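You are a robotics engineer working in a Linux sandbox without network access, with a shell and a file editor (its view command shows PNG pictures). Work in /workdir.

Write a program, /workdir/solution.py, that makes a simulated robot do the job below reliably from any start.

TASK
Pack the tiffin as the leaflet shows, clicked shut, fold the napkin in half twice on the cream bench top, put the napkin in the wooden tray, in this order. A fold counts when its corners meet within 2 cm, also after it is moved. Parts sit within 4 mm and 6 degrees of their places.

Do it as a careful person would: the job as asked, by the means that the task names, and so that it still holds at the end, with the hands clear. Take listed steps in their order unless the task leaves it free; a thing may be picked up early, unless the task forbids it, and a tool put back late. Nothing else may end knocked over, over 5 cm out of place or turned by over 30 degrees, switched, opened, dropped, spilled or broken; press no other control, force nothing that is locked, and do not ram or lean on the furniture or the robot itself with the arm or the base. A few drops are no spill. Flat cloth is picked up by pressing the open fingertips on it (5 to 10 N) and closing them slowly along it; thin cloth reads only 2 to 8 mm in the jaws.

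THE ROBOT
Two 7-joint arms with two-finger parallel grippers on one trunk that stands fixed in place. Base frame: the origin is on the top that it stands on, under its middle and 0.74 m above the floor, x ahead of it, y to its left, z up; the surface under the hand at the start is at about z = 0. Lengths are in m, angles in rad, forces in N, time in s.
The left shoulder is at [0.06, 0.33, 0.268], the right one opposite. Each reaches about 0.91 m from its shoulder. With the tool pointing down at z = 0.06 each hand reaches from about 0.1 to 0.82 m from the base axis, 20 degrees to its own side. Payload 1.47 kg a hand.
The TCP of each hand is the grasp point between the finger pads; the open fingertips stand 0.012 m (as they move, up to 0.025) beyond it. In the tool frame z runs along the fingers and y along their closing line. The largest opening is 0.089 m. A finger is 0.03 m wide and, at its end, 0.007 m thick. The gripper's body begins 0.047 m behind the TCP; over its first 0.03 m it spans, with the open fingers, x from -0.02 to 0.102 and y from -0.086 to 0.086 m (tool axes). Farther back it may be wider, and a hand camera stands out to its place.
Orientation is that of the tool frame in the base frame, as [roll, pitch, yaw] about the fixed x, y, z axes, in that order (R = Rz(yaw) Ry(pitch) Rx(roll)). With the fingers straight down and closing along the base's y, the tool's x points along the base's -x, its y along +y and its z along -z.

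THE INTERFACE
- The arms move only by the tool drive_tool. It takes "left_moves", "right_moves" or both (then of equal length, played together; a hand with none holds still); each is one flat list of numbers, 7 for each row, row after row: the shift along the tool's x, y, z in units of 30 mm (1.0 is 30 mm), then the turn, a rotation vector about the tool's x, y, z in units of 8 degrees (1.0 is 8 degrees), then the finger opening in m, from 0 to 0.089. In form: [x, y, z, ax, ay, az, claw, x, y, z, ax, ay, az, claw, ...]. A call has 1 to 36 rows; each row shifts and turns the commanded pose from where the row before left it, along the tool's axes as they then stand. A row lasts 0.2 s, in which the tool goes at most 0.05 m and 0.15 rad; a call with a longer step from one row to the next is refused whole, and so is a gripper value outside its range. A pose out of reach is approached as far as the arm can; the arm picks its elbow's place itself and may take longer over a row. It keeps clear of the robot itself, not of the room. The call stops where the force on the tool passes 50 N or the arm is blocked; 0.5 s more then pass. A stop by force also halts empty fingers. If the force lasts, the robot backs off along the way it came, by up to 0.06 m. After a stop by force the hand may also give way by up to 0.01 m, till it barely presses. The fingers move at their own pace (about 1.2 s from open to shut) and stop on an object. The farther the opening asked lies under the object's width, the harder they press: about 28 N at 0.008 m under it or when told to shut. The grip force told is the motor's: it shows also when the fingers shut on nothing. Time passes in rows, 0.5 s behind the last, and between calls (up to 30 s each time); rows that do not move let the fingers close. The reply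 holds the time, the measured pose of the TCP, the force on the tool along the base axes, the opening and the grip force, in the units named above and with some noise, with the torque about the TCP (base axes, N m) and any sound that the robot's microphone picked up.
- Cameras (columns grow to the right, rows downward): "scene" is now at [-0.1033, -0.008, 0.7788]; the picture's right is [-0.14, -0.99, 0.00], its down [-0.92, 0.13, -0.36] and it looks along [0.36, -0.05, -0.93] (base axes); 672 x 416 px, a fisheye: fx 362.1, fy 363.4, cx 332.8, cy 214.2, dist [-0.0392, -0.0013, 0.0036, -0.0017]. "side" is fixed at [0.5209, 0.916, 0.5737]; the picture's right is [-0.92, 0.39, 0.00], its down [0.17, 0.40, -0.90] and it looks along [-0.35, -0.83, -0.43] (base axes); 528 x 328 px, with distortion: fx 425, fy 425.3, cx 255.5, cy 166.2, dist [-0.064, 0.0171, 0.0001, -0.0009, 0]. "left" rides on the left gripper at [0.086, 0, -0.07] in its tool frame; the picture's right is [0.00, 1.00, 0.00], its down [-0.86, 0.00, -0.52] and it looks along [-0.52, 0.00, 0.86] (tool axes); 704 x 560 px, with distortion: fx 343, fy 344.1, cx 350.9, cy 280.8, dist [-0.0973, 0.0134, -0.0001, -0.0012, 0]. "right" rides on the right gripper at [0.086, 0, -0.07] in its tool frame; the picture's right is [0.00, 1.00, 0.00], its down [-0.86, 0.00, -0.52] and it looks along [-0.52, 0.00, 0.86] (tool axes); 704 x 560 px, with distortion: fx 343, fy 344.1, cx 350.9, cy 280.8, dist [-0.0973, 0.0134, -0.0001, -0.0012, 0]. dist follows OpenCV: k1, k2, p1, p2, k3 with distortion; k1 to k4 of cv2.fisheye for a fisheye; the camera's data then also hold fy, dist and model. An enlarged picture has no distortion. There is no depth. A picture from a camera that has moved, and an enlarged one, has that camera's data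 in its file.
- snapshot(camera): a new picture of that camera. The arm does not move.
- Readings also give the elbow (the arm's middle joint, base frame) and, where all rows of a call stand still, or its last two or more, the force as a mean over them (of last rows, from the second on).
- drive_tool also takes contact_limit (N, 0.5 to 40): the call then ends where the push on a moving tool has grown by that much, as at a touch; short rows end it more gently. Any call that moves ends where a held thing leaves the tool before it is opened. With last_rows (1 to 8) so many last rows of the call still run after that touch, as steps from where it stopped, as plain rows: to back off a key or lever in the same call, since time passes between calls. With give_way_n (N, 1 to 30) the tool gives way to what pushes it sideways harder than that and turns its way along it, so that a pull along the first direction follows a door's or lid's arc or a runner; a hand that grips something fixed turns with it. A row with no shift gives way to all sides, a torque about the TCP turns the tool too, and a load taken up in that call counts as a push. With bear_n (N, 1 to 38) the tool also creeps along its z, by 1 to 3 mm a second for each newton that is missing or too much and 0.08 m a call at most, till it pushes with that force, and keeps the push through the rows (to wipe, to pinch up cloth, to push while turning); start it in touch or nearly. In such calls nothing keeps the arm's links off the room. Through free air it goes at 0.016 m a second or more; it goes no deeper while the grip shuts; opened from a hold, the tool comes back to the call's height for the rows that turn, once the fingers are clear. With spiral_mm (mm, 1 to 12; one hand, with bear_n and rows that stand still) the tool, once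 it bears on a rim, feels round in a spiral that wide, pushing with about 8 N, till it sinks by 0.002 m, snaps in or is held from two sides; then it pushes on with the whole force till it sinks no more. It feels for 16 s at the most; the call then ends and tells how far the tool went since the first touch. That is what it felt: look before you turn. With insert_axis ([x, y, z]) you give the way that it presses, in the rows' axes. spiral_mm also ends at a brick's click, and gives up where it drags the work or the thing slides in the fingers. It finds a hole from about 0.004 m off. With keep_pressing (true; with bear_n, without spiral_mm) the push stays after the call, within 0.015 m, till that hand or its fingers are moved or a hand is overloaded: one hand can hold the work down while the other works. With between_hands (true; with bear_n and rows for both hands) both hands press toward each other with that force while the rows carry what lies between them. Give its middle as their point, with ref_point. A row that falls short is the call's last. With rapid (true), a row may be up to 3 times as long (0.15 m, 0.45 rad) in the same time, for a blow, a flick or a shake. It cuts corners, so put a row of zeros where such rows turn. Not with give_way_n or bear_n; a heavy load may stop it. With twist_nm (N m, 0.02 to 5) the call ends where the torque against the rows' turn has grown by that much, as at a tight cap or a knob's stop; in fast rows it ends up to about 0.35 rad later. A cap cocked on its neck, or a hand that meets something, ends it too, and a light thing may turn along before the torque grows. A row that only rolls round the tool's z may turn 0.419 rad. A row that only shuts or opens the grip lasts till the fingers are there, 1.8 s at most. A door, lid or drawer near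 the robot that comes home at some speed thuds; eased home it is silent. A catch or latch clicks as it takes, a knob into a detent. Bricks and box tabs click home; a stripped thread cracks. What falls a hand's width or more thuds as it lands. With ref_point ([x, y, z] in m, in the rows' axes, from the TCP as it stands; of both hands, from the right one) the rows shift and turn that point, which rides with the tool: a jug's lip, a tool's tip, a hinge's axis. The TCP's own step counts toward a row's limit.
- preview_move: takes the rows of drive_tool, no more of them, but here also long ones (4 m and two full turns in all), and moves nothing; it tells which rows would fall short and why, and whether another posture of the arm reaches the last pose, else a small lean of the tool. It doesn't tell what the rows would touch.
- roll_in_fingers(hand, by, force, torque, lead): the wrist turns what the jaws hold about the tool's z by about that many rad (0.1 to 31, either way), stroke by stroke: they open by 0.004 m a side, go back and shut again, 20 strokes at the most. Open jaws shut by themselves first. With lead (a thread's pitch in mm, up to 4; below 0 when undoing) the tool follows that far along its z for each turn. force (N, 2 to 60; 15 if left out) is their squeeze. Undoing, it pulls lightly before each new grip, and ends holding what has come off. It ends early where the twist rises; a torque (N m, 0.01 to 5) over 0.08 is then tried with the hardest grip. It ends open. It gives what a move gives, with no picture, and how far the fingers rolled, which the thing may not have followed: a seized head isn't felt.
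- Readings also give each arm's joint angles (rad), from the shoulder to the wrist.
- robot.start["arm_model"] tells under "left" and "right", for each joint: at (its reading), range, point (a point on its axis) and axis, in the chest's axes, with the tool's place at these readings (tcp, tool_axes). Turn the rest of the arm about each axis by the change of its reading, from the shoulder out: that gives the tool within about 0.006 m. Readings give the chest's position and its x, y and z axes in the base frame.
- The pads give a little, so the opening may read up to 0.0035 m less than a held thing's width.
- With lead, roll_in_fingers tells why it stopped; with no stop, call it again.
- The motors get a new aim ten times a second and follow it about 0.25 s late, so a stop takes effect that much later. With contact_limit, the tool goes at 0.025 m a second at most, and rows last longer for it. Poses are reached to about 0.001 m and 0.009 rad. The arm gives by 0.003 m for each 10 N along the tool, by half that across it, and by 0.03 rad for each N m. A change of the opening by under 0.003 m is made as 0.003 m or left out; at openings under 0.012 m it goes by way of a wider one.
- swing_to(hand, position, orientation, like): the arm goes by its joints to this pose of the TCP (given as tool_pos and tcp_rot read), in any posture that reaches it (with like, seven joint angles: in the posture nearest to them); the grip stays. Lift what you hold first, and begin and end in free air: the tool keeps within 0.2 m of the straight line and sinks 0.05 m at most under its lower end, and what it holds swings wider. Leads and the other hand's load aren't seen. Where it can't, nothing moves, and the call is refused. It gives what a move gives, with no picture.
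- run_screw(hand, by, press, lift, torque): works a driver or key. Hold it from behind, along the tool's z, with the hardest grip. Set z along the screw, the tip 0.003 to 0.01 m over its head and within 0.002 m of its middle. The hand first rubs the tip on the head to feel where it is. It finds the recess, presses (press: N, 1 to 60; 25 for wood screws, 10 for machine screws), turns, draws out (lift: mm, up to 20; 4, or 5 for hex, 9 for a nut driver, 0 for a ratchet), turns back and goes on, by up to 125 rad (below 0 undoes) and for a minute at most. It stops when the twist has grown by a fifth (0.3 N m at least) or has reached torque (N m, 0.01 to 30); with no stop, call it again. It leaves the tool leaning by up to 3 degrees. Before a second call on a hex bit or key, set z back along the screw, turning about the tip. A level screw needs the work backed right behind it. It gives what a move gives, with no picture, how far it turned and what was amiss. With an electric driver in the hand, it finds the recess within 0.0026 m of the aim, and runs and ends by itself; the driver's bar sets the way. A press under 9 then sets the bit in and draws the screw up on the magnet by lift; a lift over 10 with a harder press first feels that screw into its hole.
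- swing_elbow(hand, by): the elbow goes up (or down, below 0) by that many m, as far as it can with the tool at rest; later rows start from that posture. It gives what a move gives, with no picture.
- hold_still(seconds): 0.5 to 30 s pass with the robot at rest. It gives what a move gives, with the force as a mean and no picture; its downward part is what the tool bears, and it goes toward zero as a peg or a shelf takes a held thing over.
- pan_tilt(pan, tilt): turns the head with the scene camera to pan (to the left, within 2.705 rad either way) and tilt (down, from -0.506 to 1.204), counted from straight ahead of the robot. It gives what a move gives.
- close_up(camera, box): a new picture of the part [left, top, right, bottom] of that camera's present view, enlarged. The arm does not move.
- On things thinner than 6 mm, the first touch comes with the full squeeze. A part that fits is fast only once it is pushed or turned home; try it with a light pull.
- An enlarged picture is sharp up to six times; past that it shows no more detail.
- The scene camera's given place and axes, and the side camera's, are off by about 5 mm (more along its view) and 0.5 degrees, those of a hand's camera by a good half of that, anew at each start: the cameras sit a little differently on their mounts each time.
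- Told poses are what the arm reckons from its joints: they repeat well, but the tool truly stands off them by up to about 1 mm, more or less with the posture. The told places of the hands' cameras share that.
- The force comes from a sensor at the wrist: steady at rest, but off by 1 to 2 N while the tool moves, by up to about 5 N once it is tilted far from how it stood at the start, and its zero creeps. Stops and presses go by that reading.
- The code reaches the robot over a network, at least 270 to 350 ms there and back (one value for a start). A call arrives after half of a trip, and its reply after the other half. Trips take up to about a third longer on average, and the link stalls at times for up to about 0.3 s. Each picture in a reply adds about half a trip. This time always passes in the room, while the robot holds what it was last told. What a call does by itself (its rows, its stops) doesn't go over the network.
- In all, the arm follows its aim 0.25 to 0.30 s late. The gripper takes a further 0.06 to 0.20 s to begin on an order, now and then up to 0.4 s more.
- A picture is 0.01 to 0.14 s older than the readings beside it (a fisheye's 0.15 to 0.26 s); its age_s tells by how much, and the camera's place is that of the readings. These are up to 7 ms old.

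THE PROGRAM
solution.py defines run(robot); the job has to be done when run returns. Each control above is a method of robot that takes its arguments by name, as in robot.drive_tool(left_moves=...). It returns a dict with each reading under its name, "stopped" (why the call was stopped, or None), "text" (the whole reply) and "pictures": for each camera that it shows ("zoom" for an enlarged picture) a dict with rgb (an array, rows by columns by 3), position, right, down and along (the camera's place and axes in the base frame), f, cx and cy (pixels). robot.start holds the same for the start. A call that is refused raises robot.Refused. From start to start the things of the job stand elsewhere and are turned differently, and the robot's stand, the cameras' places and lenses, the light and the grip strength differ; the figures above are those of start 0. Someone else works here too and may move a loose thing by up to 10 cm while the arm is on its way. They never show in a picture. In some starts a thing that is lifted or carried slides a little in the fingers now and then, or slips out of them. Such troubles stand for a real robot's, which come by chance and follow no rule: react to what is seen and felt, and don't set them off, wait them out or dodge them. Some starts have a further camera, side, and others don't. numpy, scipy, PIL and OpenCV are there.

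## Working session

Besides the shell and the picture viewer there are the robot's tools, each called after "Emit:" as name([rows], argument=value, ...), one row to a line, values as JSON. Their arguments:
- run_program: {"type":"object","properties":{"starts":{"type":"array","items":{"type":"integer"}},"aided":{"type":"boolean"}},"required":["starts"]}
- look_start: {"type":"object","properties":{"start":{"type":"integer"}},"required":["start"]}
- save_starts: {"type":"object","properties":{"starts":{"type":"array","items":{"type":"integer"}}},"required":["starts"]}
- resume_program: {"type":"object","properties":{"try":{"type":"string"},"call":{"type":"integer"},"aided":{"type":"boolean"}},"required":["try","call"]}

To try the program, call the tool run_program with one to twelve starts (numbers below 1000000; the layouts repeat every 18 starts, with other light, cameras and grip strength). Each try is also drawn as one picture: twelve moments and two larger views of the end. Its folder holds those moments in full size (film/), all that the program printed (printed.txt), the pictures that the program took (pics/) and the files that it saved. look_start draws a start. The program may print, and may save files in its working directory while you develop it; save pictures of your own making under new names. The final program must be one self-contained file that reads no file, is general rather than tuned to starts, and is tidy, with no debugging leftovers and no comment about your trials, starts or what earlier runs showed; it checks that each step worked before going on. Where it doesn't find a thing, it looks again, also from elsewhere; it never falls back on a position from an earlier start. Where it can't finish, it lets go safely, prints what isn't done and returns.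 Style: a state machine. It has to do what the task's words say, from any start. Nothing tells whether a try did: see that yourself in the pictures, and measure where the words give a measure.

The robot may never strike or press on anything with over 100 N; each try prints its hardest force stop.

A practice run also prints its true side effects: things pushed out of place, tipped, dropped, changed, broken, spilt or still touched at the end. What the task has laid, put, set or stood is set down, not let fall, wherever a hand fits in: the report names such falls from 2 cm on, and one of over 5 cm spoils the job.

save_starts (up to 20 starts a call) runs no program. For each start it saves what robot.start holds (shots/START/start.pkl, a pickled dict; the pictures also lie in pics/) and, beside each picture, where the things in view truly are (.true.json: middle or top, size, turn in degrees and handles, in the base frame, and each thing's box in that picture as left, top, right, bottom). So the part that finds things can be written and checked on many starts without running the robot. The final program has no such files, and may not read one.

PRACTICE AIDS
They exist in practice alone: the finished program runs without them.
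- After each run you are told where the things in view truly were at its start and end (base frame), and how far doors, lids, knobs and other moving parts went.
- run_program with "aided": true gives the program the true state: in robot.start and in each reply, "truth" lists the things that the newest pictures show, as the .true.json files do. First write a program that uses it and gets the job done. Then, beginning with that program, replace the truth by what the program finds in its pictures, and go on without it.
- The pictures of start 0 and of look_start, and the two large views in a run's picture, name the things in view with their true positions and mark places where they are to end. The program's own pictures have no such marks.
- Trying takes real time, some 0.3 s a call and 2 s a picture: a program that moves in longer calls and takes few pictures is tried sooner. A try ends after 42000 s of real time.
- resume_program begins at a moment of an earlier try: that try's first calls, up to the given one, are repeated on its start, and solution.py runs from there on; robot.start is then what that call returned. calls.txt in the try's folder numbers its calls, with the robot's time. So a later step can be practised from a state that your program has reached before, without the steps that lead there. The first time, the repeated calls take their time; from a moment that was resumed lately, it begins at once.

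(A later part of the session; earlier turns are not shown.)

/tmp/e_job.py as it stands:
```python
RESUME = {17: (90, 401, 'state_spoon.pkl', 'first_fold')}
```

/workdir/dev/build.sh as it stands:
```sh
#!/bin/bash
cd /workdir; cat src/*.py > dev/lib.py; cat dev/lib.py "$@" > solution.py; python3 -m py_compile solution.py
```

Emit:
resume_program(try="090_start17", call=401, aided=true)

```text
start 17: the program ran to its end; ended at 1322 s after 148 calls; force stops 1, the hardest at 69 N; side effects: none; picture: runs/095_start17/film.png
truly, at the start (base frame, m): tiffin carrier middle [0.309, 0.25, 0.077], turned -102.0 degrees; yellow tin middle [0.417, 0.585, 0.029], turned -90.0 degrees; green tin middle [0.417, 0.465, 0.029], turned -90.0 degrees; red tin middle [0.307, 0.613, 0.029], turned 103.0 degrees; pickle pot middle [0.21, 0.622, 0.022], turned -90.0 degrees; steel cover middle [0.307, 0.505, 0.022], turned -91.0 degrees; tiffin spoon middle [0.159, 0.62, 0.066], turned -90.0 degrees; salt pot middle [0.206, 0.509, 0.027], turned -4.0 degrees; pickle lid middle [0.295, 0.403, 0.016], turned 152.0 degrees; carrying handle middle [0.098, 0.454, 0.012], turned -44.0 degrees; salt lid middle [0.21, 0.427, 0.016], turned 90.0 degrees; napkin middle [0.306, 0.07, 0.015], its own corners [[0.288, 0.019, 0.001], [0.206, 0.072, 0.03], [0.262, 0.203, 0.031], [0.458, 0.036, 0.003]], 39% lying open; cream bench top top [0.282, 0.175, 0.0], turned 90.0 degrees; napkin tray top [0.264, -0.183, 0.005], turned -85.0 degrees; leaflet middle [0.555, 0.062, 0.133], turned -91.0 degrees; wooden tray middle [0.264, -0.183, 0.011], turned -85.0 degrees
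truly, at the end (base frame, m): tiffin carrier middle [0.309, 0.25, 0.077], turned -102.0 degrees; yellow tin middle [0.334, 0.256, 0.025], turned -88.0 degrees; green tin middle [0.336, 0.255, 0.061], turned -88.0 degrees; red tin middle [0.337, 0.255, 0.097], turned 106.0 degrees; steel cover middle [0.338, 0.255, 0.126], turned -85.0 degrees; tiffin spoon middle [0.271, 0.556, 0.011], turned 161.0 degrees; salt pot middle [0.257, 0.272, 0.022], turned -46.0 degrees; carrying handle middle [0.191, 0.724, 0.007], turned -142.0 degrees; salt lid middle [0.257, 0.272, 0.037], turned 48.0 degrees; napkin middle [0.272, 0.078, 0.002], its own corners [[0.44, 0.122, 0.002], [0.144, 0.182, 0.001], [0.123, 0.163, 0.001], [0.426, 0.125, 0.002]], 51% lying open; cream bench top top [0.282, 0.175, 0.0], turned 90.0 degrees; napkin tray top [0.264, -0.183, 0.005], turned -85.0 degrees
second_fold: there is no room for the second fold
second_fold: a move fell short (stopped in row 5 (left hand): the force on the tool passed its limit at 69 N (the readings are from after the stop); the commanded pose is now the measured one)
second_fold: there is no room for the second fold
second_fold: there is no room for the second fold
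second_fold: there is no room for the second fold
second_fold: there is no room for the second fold
second_fold: there is no room for the second fold
second_fold: there is no room for the second fold
second_fold: there is no room for the second fold
second_fold: there is no room for the second fold
second_fold: there is no room for the second fold
second_fold: there is no room for the second fold
second_fold: there is no room for the second fold
second_fold: there is no room for the second fold
second_fold: there is no room for the second fold
second_fold: there is no room for the second fold
second_fold: there is no room for the second fold
second_fold: there is no room for the second fold
second_fold: there is no room for the second fold
second_fold: there is no room for the second fold
second_fold: there is no room for the second fold
second_fold: there is no room for the second fold
second_fold: there is no room for the second fold
second_fold: there is no room for the second fold
second_fold: there is no room for the second fold
second_fold: there is no room for the second fold
second_fold: there is no room for the second fold
second_fold: there is no room for the second fold
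second_fold: there is no room for the second fold
second_fold: there is no room for the second fold
second_fold: there is no room for the second fold
second_fold: there is no room for the second fold
second_fold: there is no room for the second fold
second_fold: there is no room for the second fold
second_fold: there is no room for the second fold
second_fold: there is no room for the second fold
second_fold: there is no room for the second fold
second_fold: there is no room for the second fold
second_fold: there is no room for the second fold
second_fold: there is no room for the second fold
second_fold: there is no room for the second fold
Not done: packing the tiffin, folding the napkin, putting the napkin in the tray
```

```bash
cd /workdir; cut -c1-220 runs/095_start17/log.txt | head -70
```

```text
0 STATE first_fold call 403
739 site [290, 166] -100 (-1, -1)
789 w [0.002, 0.002]
805 hang True 0.1309
818 STATE first_fold call 421
822 pair 293 -8 [0.84 0.87 0.86 0.87]
822 site [290, 166] -100 (-1, -1)
845 sight 0.87 [-1, -2]
845 sight 0.88 [-1, 1]
867 w [0.002, 0.002]
873 hang True 0.1197
884 STATE check_first_fold call 440
894 strip [153, 309] 299 across [1, 2] along [5, 0] [0.53 0.82] true [[2,150,2],[0,-152,1],[23,-169,1],[2,136,2]]
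894 STATE second_fold call 446
894 SETBACK second_fold there is no room for the second fold
894 STATE check_first_fold call 446
910 strip [152, 308] 299 across [1, 1] along [-12, 0] [0.27 0.83] true [[3,150,2],[-1,-152,1],[22,-169,1],[2,135,2]]
910 STATE second_fold call 451
910 site -1 [320, 76] 154 [np.float64(0.3), np.float64(0.15)] 12 20
928 sight 0.85 [0, -2]
928 sight 0.81 [0, -4]
931 SETBACK second_fold a move fell short (stopped in row 5 (left hand): the force on the tool passed its limit at 69 N (the readings are from after the stop); the commanded pose is now the measured one)
943 STATE check_first_fold call 467
948 strip [152, 311] 300 across [1, 1] along [6, 0] [0.85 0.83] true [[2,150,2],[-2,-152,1],[21,-169,1],[2,136,2]]
948 STATE second_fold call 470
948 SETBACK second_fold there is no room for the second fold
948 STATE check_first_fold call 470
956 strip [153, 311] 300 across [1, 2] along [6, 0] [0.85 0.84] true [[2,150,2],[-1,-152,1],[21,-169,1],[2,136,2]]
956 STATE second_fold call 472
956 SETBACK second_fold there is no room for the second fold
956 STATE check_first_fold call 472
964 strip [152, 311] 300 across [1, 1] along [6, 0] [0.85 0.84] true [[2,150,2],[-2,-152,1],[21,-169,1],[2,136,2]]
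964 STATE second_fold call 474
964 SETBACK second_fold there is no room for the second fold
964 STATE check_first_fold call 474
973 strip [153, 311] 301 across [1, 2] along [6, 0] [0.83 0.83] true [[2,150,2],[-2,-152,1],[21,-169,1],[2,136,2]]
973 STATE second_fold call 476
973 SETBACK second_fold there is no room for the second fold
973 STATE check_first_fold call 476
981 strip [153, 310] 300 across [1, 1] along [6, 0] [0.85 0.83] true [[2,150,2],[-2,-152,1],[21,-169,1],[2,136,2]]
981 STATE second_fold call 478
981 SETBACK second_fold there is no room for the second fold
981 STATE check_first_fold call 478
989 strip [153, 311] 300 across [1, 1] along [6, 0] [0.84 0.84] true [[2,150,2],[-2,-152,1],[21,-169,1],[2,136,2]]
989 STATE second_fold call 480
989 SETBACK second_fold there is no room for the second fold
989 STATE check_first_fold call 480
997 strip [153, 311] 300 across [1, 2] along [6, 0] [0.85 0.84] true [[2,150,2],[-2,-152,1],[21,-169,1],[2,136,2]]
997 STATE second_fold call 482
997 SETBACK second_fold there is no room for the second fold
997 STATE check_first_fold call 482
1006 strip [152, 312] 300 across [1, 2] along [5, 0] [0.86 0.83] true [[2,150,2],[-2,-152,1],[21,-169,1],[2,136,2]]
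1006 STATE second_fold call 484
1006 SETBACK second_fold there is no room for the second fold
1006 STATE check_first_fold call 484
1015 strip [153, 311] 300 across [1, 2] along [6, 0] [0.83 0.84] true [[2,150,2],[-2,-152,1],[21,-169,1],[2,136,2]]
1015 STATE second_fold call 486
1015 SETBACK second_fold there is no room for the second fold
1015 STATE check_first_fold call 486
1024 strip [152, 311] 300 across [1, 2] along [6, 0] [0.85 0.83] true [[2,150,2],[-2,-152,1],[21,-169,1],[2,136,2]]
1024 STATE second_fold call 488
1024 SETBACK second_fold there is no room for the second fold
1024 STATE check_first_fold call 488
1033 strip [152, 311] 300 across [1, 1] along [6, 0] [0.85 0.83] true [[2,150,2],[-2,-152,1],[21,-169,1],[2,136,2]]
1033 STATE second_fold call 490
1033 SETBACK second_fold there is no room for the second fold
1033 STATE check_first_fold call 490
1043 strip [153, 312] 300 across [1, 2] along [6, 0] [0.86 0.84] true [[2,150,2],[-2,-152,1],[21,-169,1],[1,136,2]]
1043 STATE second_fold call 492
1043 SETBACK second_fold there is no room for the second fold
```

```bash
cd /workdir; wc -l src/*.py; cat src/70_job.py; cat dev/job.sh; cat dev/x_job.py
```

```text
   138 src/10_base.py
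   274 src/20_see.py
    67 src/25_shapes.py
   454 src/30_move.py
    58 src/35_eyes.py
    69 src/40_find.py
   183 src/42_things.py
   131 src/45_gingham.py
   230 src/50_scout.py
   374 src/55_pack.py
   366 src/60_napkin.py
   139 src/70_job.py
  2483 total


# ------------------------------------------------------- the state machine

class Job:
    """Each state is a method that is told how often it has failed, checks its work and gives the next state."""

    def __init__(self, robot):
        self.mover = Mover(robot)
        self.eyes = Eyes(self.mover)
        self.scout = Scout(self.mover, self.eyes)
        self.packer = Packer(self.mover, self.eyes, self.scout)
        self.folder = Folder(self.mover, self.eyes)
        self.waiting, self.spreads = list(PARTS), 0
        self.to_do = ['packing the tiffin', 'folding the napkin', 'putting the napkin in the tray']
        self.after_setback = {self.check_first_fold: self.first_fold, self.check_second_fold: self.first_fold,
                              self.second_fold: self.check_first_fold, self.stow: self.check_second_fold,
                              self.check_tray: self.first_fold}

    def survey(self, failures):
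        self.scout.survey(failures)
        self.scout.find_carrier_again(self.mover.left)
        return self.uncover

    def uncover(self, failures):
        """Lays the napkin out beside the carrier, on which it may lie."""
        gingham = self.folder.inspect()
        covered = self.scout.covered(gingham.cloth())
        self.note('covered', covered)
        if not covered and (self.spreads or failures > 1):
            return self.calibrate
        self.spread(gingham)
        return self.uncover

    def spread(self, gingham):
        self.spreads += 1
        if self.spreads > 14:
            raise Setback('the napkin does not come to lie flat')
        self.folder.spread(gingham)

    def calibrate(self, failures):
        self.scout.find_carrier_again(self.mover.left)
        for arm, first in zip(self.mover.arms, (-120, -150)):
            self.scout.calibrate(arm, first + 35 * failures + np.array([0, 120, 240]))
        return self.find_parts

    def find_parts(self, failures):
        if SPOON.name not in self.scout.places:
            self.scout.find_spoon()
        self.scout.search(PARTS[-2::-1], turned=0.6 * failures)
        return self.pack

    def pack(self, failures):
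        self.packer.pack(self.waiting[0])
        self.note('PACKED', self.waiting[0].name)
        self.waiting.pop(0)
        if self.waiting:
            return self.park if self.waiting == [SPOON] else self.pack
        self.to_do.pop(0)
        return self.first_fold

    def park(self, failures):
        """Moves the tiffin to the emptied board, which frees the bench top for the napkin."""
        if failures:
            self.scout.find_carrier_again(self.mover.left)
        self.packer.park()
        return self.pack

    def first_fold(self, failures):
        gingham = self.folder.inspect()
        pair = self.folder.flat_pair(gingham)
        if pair and failures < 2 and self.folder.first_fold(pair):
            return self.check_first_fold
        self.spread(gingham)
        return self.first_fold

    def check_first_fold(self, failures):
        self.folder.check_strip()
        return self.second_fold

    def second_fold(self, failures):
        if failures > 1:
            return self.first_fold
        self.folder.second_fold()
        return self.check_second_fold

    def check_second_fold(self, failures):
        self.folder.check_quarter(0)
        return self.stow

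    def stow(self, failures):
        self.scout.find_tray(self.mover.right)
        self.folder.stow()
        return self.check_tray

    def check_tray(self, failures):
        x, y, _ = local(self.mover.room.tray, self.folder.check_quarter(TRAY_FLOOR))
        self.note('in tray', mm(np.quantile(np.maximum(abs(x), abs(y)), 0.995)))
        if np.quantile(np.maximum(abs(x), abs(y)), 0.995) > TRAY_HALF - TRAY_WALL:
            raise Setback('the napkin does not lie inside the tray')
        self.to_do.clear()
        return None

    def recover(self, setback):
        """Sets down what the hands hold, opens them and draws them back."""
        with suppress(Setback):
            self.folder.let_down()
        for arm in self.mover.arms:
            with suppress(Setback):
                if len(arm.load) and not isinstance(setback, Slipped):
                    self.packer.put_back(arm)
            with suppress(Setback):
                if len(arm.load) or arm.pose[2, 3] < 0.2:
                    self.packer.let_go(arm)
                    self.packer.clear_off(arm)

    def run(self, state):
        failures, setbacks = {}, 0
        while state:
            self.note('STATE', state.__name__)
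            try:
                state, failures[state] = state(failures.get(state, 0)), 0
            except Setback as setback:
                print(f'{state.__name__}: {setback}')
                self.note('SETBACK', state.__name__, setback)
                self.recover(setback)
                failures[state], setbacks = failures.get(state, 0) + 1, setbacks + 1
                if failures[state] > 6 or setbacks > 40:
                    break
                state = self.after_setback.get(state, state)
        for arm in self.mover.arms:
            with suppress(Setback):
                self.mover.rest(arm)
        print('Not done: ' + ', '.join(self.to_do) if self.to_do else 'Done.')


def run(robot):
    job = Job(robot)
    job.run(job.survey)
#!/bin/bash
# job.sh ['START: (run, call[, pkl, state])', ...] [extra devfile]
cd /workdir; echo "RESUME = {$1}" > /tmp/e_job.py
dev/build.sh dev/x_common.py dev/x_job.py $2 /tmp/e_job.py; python3 -c "import solution"

import pickle, traceback
def hook(job, robot):
    m, e, k, p, f = job.mover, job.eyes, job.scout, job.packer, job.folder
    s = Spy(m, robot); log = open('log.txt', 'a')
    def true_carrier():
        t = s.t['tiffin carrier']; return upright([*t['centre'][:2], t['foot_top_z'][0]], t['yaw'] * DEG) @ shift([-0.011, 0.022, 0])
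    def note(tag, *a):
        a = list(a)
        try:
            if tag in ('find', 'confirm', 'seat'):
                part, frame = a[:2]; t = s.t[{'cover': 'steel cover', 'handle': 'carrying handle', 'spoon': 'tiffin spoon', 'carrier': 'carrying handle'}.get(part.name, part.name)]
                if frame is not None:
                    own = {'handle': 0.0185 * Z, 'carrier': 0.0185 * Z, 'spoon': (0.005, 0, 0.053)}.get(part.name) if part.name in ('handle', 'spoon', 'carrier') else part.height / 2 * Z
                    frame = mm(apply(frame, own) - t['centre'])
                a[:2] = part.name, frame
                if tag == 'seat': a += ['true', mm(apply(inverse(true_carrier()), t['centre']) - part.seat), t['tilt']]
            if tag == 'check': d = inverse(true_carrier()) @ a[0]; a[0] = (mm(place_of(d)[:2]), round(float(yaw_of(d) / DEG), 1))
            if tag in ('strip', 'quarter'):
                c = apply(inverse(f.hem if tag == 'strip' else f.quarter), np.array(s.t['napkin']['own_corners']))
                a += ['true', str(mm(c)).replace(' ', ''), *([mm(spread(c))] if tag == 'quarter' else [])]
        except KeyError: a = [x.name if hasattr(x, 'name') else mm(place_of(x)) if getattr(x, 'shape', 0) == (4, 4) else x for x in a]
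        if tag == 'STATE':
            a += ['call', BASE[0] + s.n]
            pickle.dump(dict(state=a[0], room=m.room.__dict__, mounts=e.mounts, whites=e.whites, carrier=k.carrier, places=k.places, seated=k.seated, tried=p.tried, clicked=p.clicked, waiting=[q.name for q in job.waiting], spreads=job.spreads, to_do=job.to_do, aims=[(q.aim, q.opening) for q in m.arms],
                             folder={n: ([(c.pose, c.hems, c.score) for c in v] if n == 'tops' and v else v) for n, v in f.__dict__.items() if n in ('middle', 'hem', 'tops', 'sense', 'quarter')}), open(f'st_{BASE[0] + s.n}.pkl', 'wb'))
        print(f'{getattr(s, "time", 0):.0f}', tag, *a, file=log, flush=True)
    k.note = p.note = m.note = f.note = job.note = note
    return s
BASE = [0]
def revive(job, path):
    m, e, k, p, f = job.mover, job.eyes, job.scout, job.packer, job.folder
    d = pickle.load(open(path, 'rb')); m.room.__dict__.update(d['room']); e.mounts, e.whites = d['mounts'], d['whites']; k.carrier, k.places, k.seated = d['carrier'], d['places'], d['seated']
    p.tried, p.clicked = d.get('tried', {}), d.get('clicked', set()); job.waiting = [NAMED[n] for n in d.get('waiting', [n.name for n in PARTS if n.name not in k.seated])]; job.spreads = d.get('spreads', 0)
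    job.to_do = d.get('to_do', job.to_do); f.__dict__.update(d.get('folder', {}))
    if f.tops: f.tops = [Corner(*c) for c in f.tops]
    for arm, (aim, opening) in zip(m.arms, d.get('aims', [])): arm.aim, arm.opening = aim, opening
    return d.get('state')
def mend_start(robot):
    st = dict(pickle.load(open(f'/workdir/shots/{START % 18}/start.pkl', 'rb'))); st.update({k: v for k, v in robot.start.items() if k not in ('pictures', 'truth')})
    st['truth'] = robot.start.get('truth', []); robot.start = st
RESUME = {}
def run(robot):
    try:
        if START in RESUME:
            assert robot.start['time_s'] > 1, 'resume driver on a fresh start'
            r, call, *more = RESUME[START]; mend_start(robot); job = Job(robot); BASE[0] = call; hook(job, robot)
            state = revive(job, f'/workdir/runs/{r:03d}_start{START}/' + (more[0] if more else f'st_{call}.pkl')); job.eyes.look('left'); job.eyes.look('right')
            job.run(getattr(job, more[1] if more[1:] else state))
        else: job = Job(robot); hook(job, robot); job.run(job.survey)
    except Exception: print(traceback.format_exc()[-700:])
```

```bash
cd /workdir; cat src/60_napkin.py
```

```text
# ------------------------------------------------------ folding the napkin
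# Both hands lift the cloth by a line across it and trail it down onto the bench: near a hem to spread
# it, and in the middle to fold it. A hem's frame lies in its middle, with x across the cloth. A pin is
# the place between the fingertips, with x out toward the hem. Ways are rows of (across, height, roll).

CORNERS = upright((0, -SIDE / 2), 0), upright((0, SIDE / 2), -np.pi / 2)
MIDLINE = upright((SIDE / 4, 0), -np.pi / 2)    # of the napkin folded once, from its hem
SIDES = (-1, -1), (1, 1), (1, -1)    # where the hands' cameras may be
HALF, NIP, SPREAD_DEPTH = 0.128, 0.032, 0.048
STRIP_HALF, STRIP_NIP = 0.054, 0.062
CREASE_PIN, CREASE_NIP = upright((SIDE / 4 - 0.028, 0), 0), 0.046
HANG = -0.06, 0.3
SPREAD = [HANG, (-0.06, 0.26), (0.215, 0.05)]
FIRST_FOLD = [(0.02, 0.2), (-0.02, 0.15), (0.125, 0.03), (0.148, 0.008)]
SECOND_FOLD = np.array([(-0.165, 0.2, 0), (-0.165, 0.145, 0), (-0.125, 0.128, -0.06), (-0.075, 0.1, -0.15),
                        (-0.025, 0.06, -0.25), (0.01, 0.04, -0.3), (0.055, 0.03, -0.3)])


def pin_on(hem, across, height=0.0, roll=0.0, aside=0.0):
    return hem @ upright(vector(across, aside, height), np.pi) @ turn(Y, roll)


def hem_at(corner, index):
    """The hem that has this as its first or second corner."""
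    return raised(corner.pose, -corner.pose[2, 3]) @ inverse(CORNERS[index])


def pin_at(corner, index, depth):
    """Where to pinch the edge that runs off a hem's first or second corner."""
    return pin_on(hem_at(corner, index), depth, aside=(2 * index - 1) * HALF)


def jaws(pin, side, width=0.0, height=0.0, roll=0.0, lag=0.0):
    """The tool pose with the fingertips along the pin's x; with a lag of 1 the inner one is on the pin."""
    frame = raised(pin, height) @ turn(Y, roll) @ shift(vector(lag * width / 2, 0))
    return by_tips(frame @ pointing(side * np.pi / 2), width)


def eased(arm, pin):
    """The pin leaning toward a far shoulder and away from the other arm's column; level on the bench."""
    point = place_of(pin)
    inward, off = (arm.shoulder - point) * [1, 1, 0], (point - arm.shoulder * [1, -1, 0]) * [1, 1, 0]
    lean = (unit(inward) * np.clip(3 * (norm(inward) - 0.45), 0, 0.6)[..., None]
            + unit(off) * np.clip(3 * (0.24 - norm(off)), 0, 0.25)[..., None])
    return shift(point) @ spin(np.cross(Z, lean) * np.clip(point[..., 2:] / 0.05 - 0.3, 0, 1)) @ turn_of(pin)


def over_strip(line, points, splays, width=0.0):
    """Both arms' ways along the points, close together and leaning apart, with their cameras outward."""
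    return [[jaws(pin_on(line, *point, aside=end * STRIP_HALF) @ turn(X, end * splay), -end, width) for point in points]
            for end, splay in zip((-1, 1), splays)]


def chained(*ways):
    return [sum(some, []) for some in zip(*ways)]


class Folder:
    """Spreads the napkin, folds it and carries it."""

    def __init__(self, mover, eyes):
        self.mover, self.eyes, self.room = mover, eyes, mover.room
        self.middle = self.site = self.sides = self.half = None
        self.hem = self.tops = self.sense = self.quarter = None

    # Looking

    def look_down(self, point, radius, distance, height=0.002):
        arm = self.mover.left if point[1] > 0.08 else self.mover.right
        return Gingham(self.eyes.look_at(arm, point * [1, 1, 0], radius, distance), point, radius, height)

    def inspect(self):
        """Looks for the napkin till it lies in the middle of a picture. Gives that."""
        stations = [blend(self.room.tray, self.room.board, share)[:3, 3] for share in (0.35, 0.7, 0, 1)]
        for _ in range(7):
            if self.middle is None and stations:
                self.middle = stations.pop(0)
            if self.middle is not None:
                gingham, old = self.look_down(self.middle, 0.27, 0.42), self.middle
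                cloth = gingham.cloth()
                self.middle = cloth.mean(0) if len(cloth) > 3000 else None
                if self.middle is not None and norm(self.middle - old) < 0.07:
                    return gingham
        raise Setback('the napkin is not to be seen')

    def sight(self, arm, corner, origin):
        """The corner once more, by the stripes of a square that the hand's camera has below it."""
        middle = apply(corner.pose, (*np.add(origin, 0.03), 0))
        seen = Gingham(self.eyes.close_up(arm.name, middle, 0.06), middle, 0.08).face(corner.pose, corner.hems, origin)
        self.note('sight', round(float(seen.score), 2), mm(apply(inverse(corner.pose) @ seen.pose, (*origin, 0))[:2] - origin))
        if seen.score < 0.2:
            raise Setback('the napkin no longer lies as it did')
        return seen

    def flat_pair(self, gingham):
        """The two corners of a hem, if the napkin lies flat from there to beyond its middle."""
        for pair in product(gingham.corners(), repeat=2):
            span = place_of(pair[1].pose - pair[0].pose)
            if pair[0].precedes(pair[1]) and abs(norm(span) - SIDE + 0.01) < 0.025:
                scores = [gingham.face(corner.pose, corner.hems, origin).score for corner, origin in zip(pair, MIDWAY)]
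                self.note('pair', mm(norm(span)), round(heading(span) / DEG), np.round([c.score for c in pair] + scores, 2))
                if min(scores) > 0.2:
                    return pair
        return None

    def check_strip(self):
        """Sees that the halves lie on each other, and at which end the lower one stands out."""
        gingham = self.look_down(apply(self.hem, SIDE / 4 * X), 0.2, 0.32, 0.003)
        box, size = gingham.box(self.hem)
        self.tops = [gingham.face(box @ shift(-SIDE / 4 * X) @ frame, top.hems) for frame, top in zip(CORNERS, self.tops)]
        first, second = (place_of(top.pose) * [1, 1, 0] for top in self.tops)
        self.hem = upright((first + second) / 2, heading(second - first) - np.pi / 2)
        across, along = np.array([gingham.overhang(self.tops[0]), gingham.overhang(self.tops[1])[::-1]]).T
        width = size[0] - max(across.max(), 0)
        self.note('strip', mm(size), mm(norm(second - first)), 'across', mm(across), 'along', mm(along), np.round([top.score for top in self.tops], 2))
        if (min(top.score for top in self.tops) < 0.2 or abs(norm(second - first) - SIDE) > 0.012
                or max(*across, *along) > 0.016 or abs(width - SIDE / 2) > 0.012):
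            raise Setback('the corners of the first fold do not meet')
        self.sense = 1 if along[0] > along[1] else -1

    def check_quarter(self, height):
        """Sees that all four corners lie together. Gives the points that the napkin covers."""
        gingham = self.look_down(place_of(self.quarter), 0.15, 0.28, height + 0.004)
        box, size = gingham.box(self.quarter)
        index = int(self.sense > 0)
        corner = inverse(MIDLINE @ upright(-self.sense * SIDE / 4 * X, np.pi * (self.sense < 0))) @ CORNERS[index]
        top = gingham.face(box @ corner, self.tops[index].hems)
        beyond = gingham.overhang(top)[::2 * index - 1]
        self.quarter = upright(place_of(box) * [1, 1, 0], yaw_of(box)) @ shift((size[0] - SIDE / 2) / 2 * X)
        self.note('quarter', mm(size), 'beyond', mm(beyond), 'top', mm(size - np.maximum(beyond, 0)), round(float(top.score), 2))
        if top.score < 0.2 or beyond.max() > 0.016 or abs(size - np.maximum(beyond, 0) - SIDE / 2).max() > 0.014:
            raise Setback('the corners of the second fold do not meet')
        return gingham.cloth()

    # Planning

    def over_site(self, site, sides, points, half=HALF):
        """Both arms' ways along the points, so far to either side of the site's middle."""
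        splay = np.maximum(HALF - half, 0) / 0.15
        return [[jaws(eased(arm, pin_on(site, *point, aside=end * half) @ turn(X, end * splay)), side)
                 for point in points] for arm, end, side in zip(self.mover.arms, (-1, 1), sides)]

    def over_pins(self, pins, sides, heights):
        return [[jaws(eased(arm, raised(pin, height)), side, NIP) for height in heights]
                for arm, pin, side in zip(self.mover.arms, pins, sides)]

    def roomy_sites(self, outline, yaws, count):
        """Places on the bench at which this outline has room, and how much."""
        x, y, yaw = choices(np.arange(0.14, 0.48, 0.015), self.room.tray[1, 3] + np.arange(0.1, 0.7, 0.015), yaws)
        sites = np.random.default_rng(0).permutation(upright(vector(x, y), yaw))
        sites = sites[self.room.free_top(apply(sites, outline.mean(0))) > 0.075]
        room = np.minimum(self.room.free_top(apply(sites, outline)).min(1), 0.02)
        best = np.argsort(-room, kind='stable')[:count]
        return sites[best], room[best]

    def best_site(self, sides, points):
        """Where to lay the napkin along these points so that the next fold can follow, and the merit of that."""
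        outline = np.vstack([rectangle(0.08 * X, half, SIDE / 2, 12)[:, :3] for half in (0.09, 0.03)])
        sites, room = self.roomy_sites(outline, np.arange(-160, -30, 10) * DEG, 700)
        after = [(SIDE / 2, 0.008), (SIDE / 2, 0.1), HANG]
        gaps = self.mover.plan_both(self.over_site(sites, sides, [HANG, *points, *after]), NIP)[0]
        if points is FIRST_FOLD:
            next_pinch = over_strip(sites @ MIDLINE, [(0, 0.2), (0, 0)], (0.2, 0.2), STRIP_NIP)
            gaps = np.minimum(gaps, self.mover.plan_both(next_pinch, STRIP_NIP)[0]) * (room > 0)
        merits = np.where(gaps > 0, np.minimum(gaps, 0.02) + room + 0.02 - 0.005 * abs(yaw_of(sites) + np.pi / 2), -1)
        return sites[merits.argmax()], merits.max()

    def reach_for(self, pins, merits, points, ignore=()):
        """Brings both hands over the best of these pairs of pins. Gives its number, or None if none will do."""
        mover, plans = self.mover, []
        for sides in SIDES:
            site, merit = self.best_site(sides, points)
            gaps = mover.plan_both(self.over_pins(pins, sides, [0]), NIP + 0.006, ignore)[0]
            some = np.argsort(np.where(gaps > 0, -merits - np.minimum(gaps, 0.02), np.inf))[:300]
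            ways = chained(self.over_site(site, sides, [HANG]), self.over_pins(pins[:, some], sides, (0.2, 0, 0.2)),
                           self.over_site(site, sides, points[:1], np.minimum(apart(*pins[:, some]) / 2, HALF)),
                           self.over_site(site, sides, points))
            gaps, postures = mover.plan_both(ways, NIP, ignore)
            plans += [(merit + merits[i] + 3 * min(gap, 0.012), i, site, sides, posture)
                      for i, gap, posture in zip(some, gaps, postures) if gap > 0.002 and merit > 0]
        if not plans:
            return None
        _, best, self.site, self.sides, postures = max(plans, key=lambda plan: plan[0])
        self.note('site', mm(self.site[:2, 3]), round(yaw_of(self.site) / DEG), self.sides)
        self.take_up(self.over_site(self.site, self.sides, [HANG]), postures, NIP)
        self.both(self.over_pins(pins[:, best], self.sides, [0.2, 0.12]))
        return best

    # Moving

    def take_up(self, ways, postures, width):
        """Brings both arms to where their ways begin."""
        mover = self.mover
        mover.rest(mover.left)
        mover.rows({arm: [(arm.aim, width)] * 2 for arm in mover.arms})
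        for i in (1, 0):
            mover.travel(mover.arms[i], ways[i][0], postures[i])

    def follow(self, ways, **options):
        """Goes along the ways, also after cloth has slid out of the fingers: the rest of it is still laid down."""
        for _ in range(4):
            with suppress(Slipped):
                return self.mover.drive(ways, **options)
            self.note('slid', [arm.width for arm in ways])
            arm, way = next(iter(ways.items()))
            nearest = min(apart(np.array(way), arm.pose).argmin() + 1, len(way) - 1)
            ways = {arm: way[nearest:] for arm, way in ways.items()}
        raise Setback('the napkin keeps slipping')

    def both(self, ways, **options):
        return self.follow(dict(zip(self.mover.arms, ways)), **options)

    def pinch(self, holds, width, roll=0.0, lag=0.0):
        """Bears on the cloth at each hand's pin and side, and closes the fingers along it."""
        def closing(arm):
            start = min(arm.width, width)
            widths = [start, start, *np.linspace(start, min(start, 0.012), int(width / 0.004)), 0, 0, 0]
            return [(shift(lag * (some - start) / 2 * holds[arm][0][:3, 0]) @ arm.aim, some) for some in widths]

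        mover = self.mover
        mover.drive({arm: [jaws(*hold, width, height, roll, lag) for height in (0.03, 0.007)]
                     for arm, hold in holds.items()}, step=0.018)
        mover.rows({arm: [(arm.aim, width)] * 8 for arm in holds}, bear_n=8, keep_pressing=True)
        for _ in range(3):
            with suppress(Slipped):
                mover.rows({arm: closing(arm) for arm in holds}, bear_n=8)
                break
            self.note('left', [arm.width for arm in holds])
        self.follow({arm: [jaws(*hold, 0, 0.008)] * 3 for arm, hold in holds.items()})
        self.note('w', [arm.width for arm in holds])
        if min(arm.width for arm in holds) < 0.001:
            raise Setback('the fingers closed on no cloth')

    def move_along(self, points, **options):
        return self.both(self.over_site(self.site, self.sides, points, self.half), **options)

    def trail(self, pins, points):
        """Pinches the napkin, draws it taut at the first point and lays it down along the others."""
        arms = self.mover.arms
        self.pinch(dict(zip(arms, zip(pins, self.sides))), NIP)
        self.both(self.over_pins(pins, self.sides, [0.2]), step=0.03)
        self.half = min(apart(*pins) / 2, HALF - 0.005)
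        self.move_along(points[:1], step=0.03)
        self.half = HALF + 0.015
        taut = self.move_along(points[:1], step=0.001, contact_limit=2.5)
        span = norm(np.subtract(*(apply(arm.pose, finger_length(0) * Z) for arm in arms)))
        self.half = min(span / 2 - 0.002, HALF + 0.003)
        self.note('hang', taut, round(span / 2, 4))
        self.move_along(points, step=0.015)
        across, height = points[-1]
        ways = self.over_site(self.site, self.sides, [(across + 0.012, height)], self.half)
        self.mover.rows({arm: [(arm.aim, 0.012), *[(way[0], NIP)] * 4] for arm, way in zip(arms, ways)})
        self.move_along([(across + 0.012, 0.1), HANG])
        self.middle = apply(self.site, across / 2 * X)

    def let_down(self):
        """Lowers the hands that still hold cloth, and opens them."""
        holding = [arm for arm in self.mover.arms if arm.opening == 0 and not len(arm.load)]
        for height in (0.03, 0.06, 0.12, 0.2):
            ways = {arm: [raised(arm.aim, min(height - arm.aim[2, 3] + finger_length(0), 0))] for arm in holding}
            if ways and all(self.mover.plan(arm, [arm.aim, *way], 0, posture=arm.joints)[0][0] > 0 for arm, way in ways.items()):
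                self.follow(ways, step=0.02)
                break
        for arm in holding:
            self.mover.grip(arm, NIP)

    # The steps

    def spread(self, gingham):
        """Hangs the napkin from two points at its edge, a little below two corners if it can, and lays it out."""
        dice, points, corners = np.random.default_rng(len(gingham.cloth())), gingham.rim(0.02), gingham.corners()
        points = points[self.room.free_top(points, ['tray']) > 0.02]
        if not len(points):
            raise Setback('no edge of the napkin lies free')
        ends = dice.choice(points, (2, 150000))
        across = ends[1] - ends[0]
        keep = (norm(across) > 0.11) & (norm(across) < 0.32) & (abs(wrap(heading(across) + 0.5)) < 2)
        ends, across = ends[:, keep], across[keep]
        twists, leans = dice.uniform([[[-0.7]], [[-0.15]]], [[[0.7]], [[0.45]]], (2, 2, len(across)))
        pins = upright(ends, heading(across) + np.pi / 2 + twists) @ turn(X, leans * [[-1], [1]])
        deep = gingham.at(apply(pins, (SPREAD_DEPTH - 0.012) * X), gingham.mask().astype(np.float32))
        merits = np.minimum(norm(across), 0.25) + (0.02 * deep - 0.01 * twists ** 2 - 0.06 * leans ** 2).sum(0)
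        for i, some in enumerate(pins):
            ideals = [pin_at(corner, i, SPREAD_DEPTH) for corner in corners]
            misses = [np.hypot(2 * apart(some, ideal), 0.1 * wrap(yaw_of(some) - yaw_of(ideal))) for ideal in ideals]
            merits -= np.min([np.full_like(merits, 0.2), *misses], axis=0)
        keep = np.argsort(-merits)[:2500]
        best = self.reach_for(pins[:, keep], merits[keep], SPREAD) if len(keep) else None
        if best is None:
            raise Setback('the hands find no room to take the napkin')
        self.trail(pins[:, keep[best]], SPREAD)

    def first_fold(self, pair):
        """Lifts the napkin by the middles of two edges and lays it down. Tells whether the hands had room for it."""
        *leans, inset = choices((0, 0.2, 0.4), (0, 0.2, 0.4), (0, 0.012))
        manners = [shift(vector(0, end * inset)) @ turn(X, end * lean) for end, lean in zip((-1, 1), leans)]
        pins = np.array([pin_at(corner, i, SIDE / 2) @ manners[i] for i, corner in enumerate(pair)])
        best = self.reach_for(pins, -0.03 * sum(leans) - 0.5 * inset, FIRST_FOLD)
        if best is None:
            return False
        self.tops = [self.sight(*some) for some in zip(self.mover.arms, pair, MIDWAY)]
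        self.trail([pin_at(corner, i, SIDE / 2) @ manners[i][best] for i, corner in enumerate(self.tops)], FIRST_FOLD)
        self.hem = self.site
        return True

    def second_fold(self):
        """Lifts both layers by their middle. They are laid down toward the end where the lower one stands out,
        since the half that comes to lie underneath ends a little shorter."""
        arms, line, points = self.mover.arms, self.hem @ MIDLINE, SECOND_FOLD * [self.sense, 1, self.sense]
        outline = np.vstack([rectangle(-self.sense * 0.05 * X, 0.125, 0.085, 12), circle(0.11, 0 * Z)])[:, :3]
        sites, room = self.roomy_sites(outline, yaw_of(line) + np.arange(-60, 61, 15) * DEG, 400)
        which, *splays = choices(np.arange(len(sites)), (0.15, 0.3), (0.15, 0.3))
        ways = chained(over_strip(line, [(0, 0.2), (0, 0), (0, 0.2)], splays, STRIP_NIP),
                       over_strip(sites[which], [*points, points[-1] + [0, 0.1, 0]], splays))
        gaps, postures = self.mover.plan_both(ways, STRIP_NIP)
        facing = sites @ turn(Z, np.pi * (self.sense < 0))
        astray = abs(wrap(yaw_of(facing) - heading(place_of(self.room.tray - sites))))
        merits = room - 0.003 * astray - 0.003 * abs(wrap(yaw_of(sites) - yaw_of(line))) - 0.02 * apart(sites, line)
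        best = best_of(gaps * (room[which] > 0), merits[which] + np.minimum(gaps, 0.015) - 0.01 * sum(splays),
                       'there is no room for the second fold')
        site, splays = sites[which[best]], [some[best] for some in splays]
        self.note('site', self.sense, mm(site[:2, 3]), round(yaw_of(site) / DEG), splays, mm(gaps[best]), mm(room[which[best]]))
        self.take_up(over_strip(line, [(0, 0.2)], splays, STRIP_NIP), postures[best], STRIP_NIP)
        self.both(over_strip(line, [(0, 0.1)], splays, STRIP_NIP))
        top = Corner(self.hem @ CORNERS[0], self.tops[0].hems, 1)
        holds = {}
        for arm, end, splay, across in zip(arms, (-1, 1), splays, (0.003, 0.088)):
            seen = hem_at(self.sight(arm, top, (across, SIDE / 2 - 0.0275)), 0) @ MIDLINE
            holds[arm] = pin_on(seen, 0, aside=end * STRIP_HALF) @ turn(X, end * splay), -end
        self.pinch(holds, STRIP_NIP)
        self.both(over_strip(line, [(0, 0.2)], splays), step=0.02)
        self.both(over_strip(site, points, splays), step=0.015)
        self.note('laid', [arm.width for arm in arms])
        self.mover.rows({arm: [(arm.aim, width) for width in (0.012, 0.016, 0.016, 0.016)] for arm in arms})
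        self.both([[backed(arm.aim, 0.035)] for arm in arms], step=0.008)
        self.both([[raised(arm.aim, 0.08)] for arm in arms])
        self.quarter = facing[which[best]]
        self.middle = place_of(site)

    def stow(self):
        """Sweeps the thick crease into the fingers, turns the napkin where it lies and trails it into the tray."""
        mover, start = self.mover, self.quarter
        yaws, sides = choices(np.arange(4) * np.pi / 2, (1, -1))
        goals = self.room.tray @ turn(Z, yaws)
        turned = upright(place_of(start), yaw_of(goals))
        astray = abs(wrap(yaw_of(goals) - heading(place_of(goals - start))))
        stages = [(blend(start, turned, share), 0.008) for share in (0.25, 0.5, 0.75, 1)]
        stages += [(blend(turned, goals, share), height) for share, height in ((0.15, 0.04), (0.35, 0.05), (0.8, 0.05), (1, 0.014))]
        way = [jaws(start @ CREASE_PIN, sides, CREASE_NIP, height, lag=1) for height in (0.1, 0)]
        way += [jaws(frame @ CREASE_PIN, sides, 0, height) for frame, height in stages]
        choice = mover.choose([way], 0.03, np.where(astray < 0.9, -0.1 * astray, -9))
        if not choice:
            raise Setback('there is no way to the tray')
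        arm, best, posture = choice
        self.note('stow', arm.name, round(astray[best] / DEG), sides[best])
        mover.rest(mover.other(arm))
        mover.grip(arm, CREASE_NIP)
        mover.travel(arm, way[0][best], posture)
        self.pinch({arm: (start @ CREASE_PIN, sides[best])}, CREASE_NIP, 2 * DEG, 1)
        self.middle, self.quarter = place_of(goals[best]), goals[best]
        self.follow({arm: [some[best] for some in way[2:]]}, step=0.012)
        mover.rows({arm: [(jaws(self.quarter @ CREASE_PIN @ shift(onward * X), sides[best], width, 0.014, lag=1), width)
                          for width, onward in ((0.012, 0), (0.02, 0), (0.025, 0), (0.025, 0), (0.025, 0.008), (0.025, 0.016))]})
        mover.lift(arm, 0.1)
```

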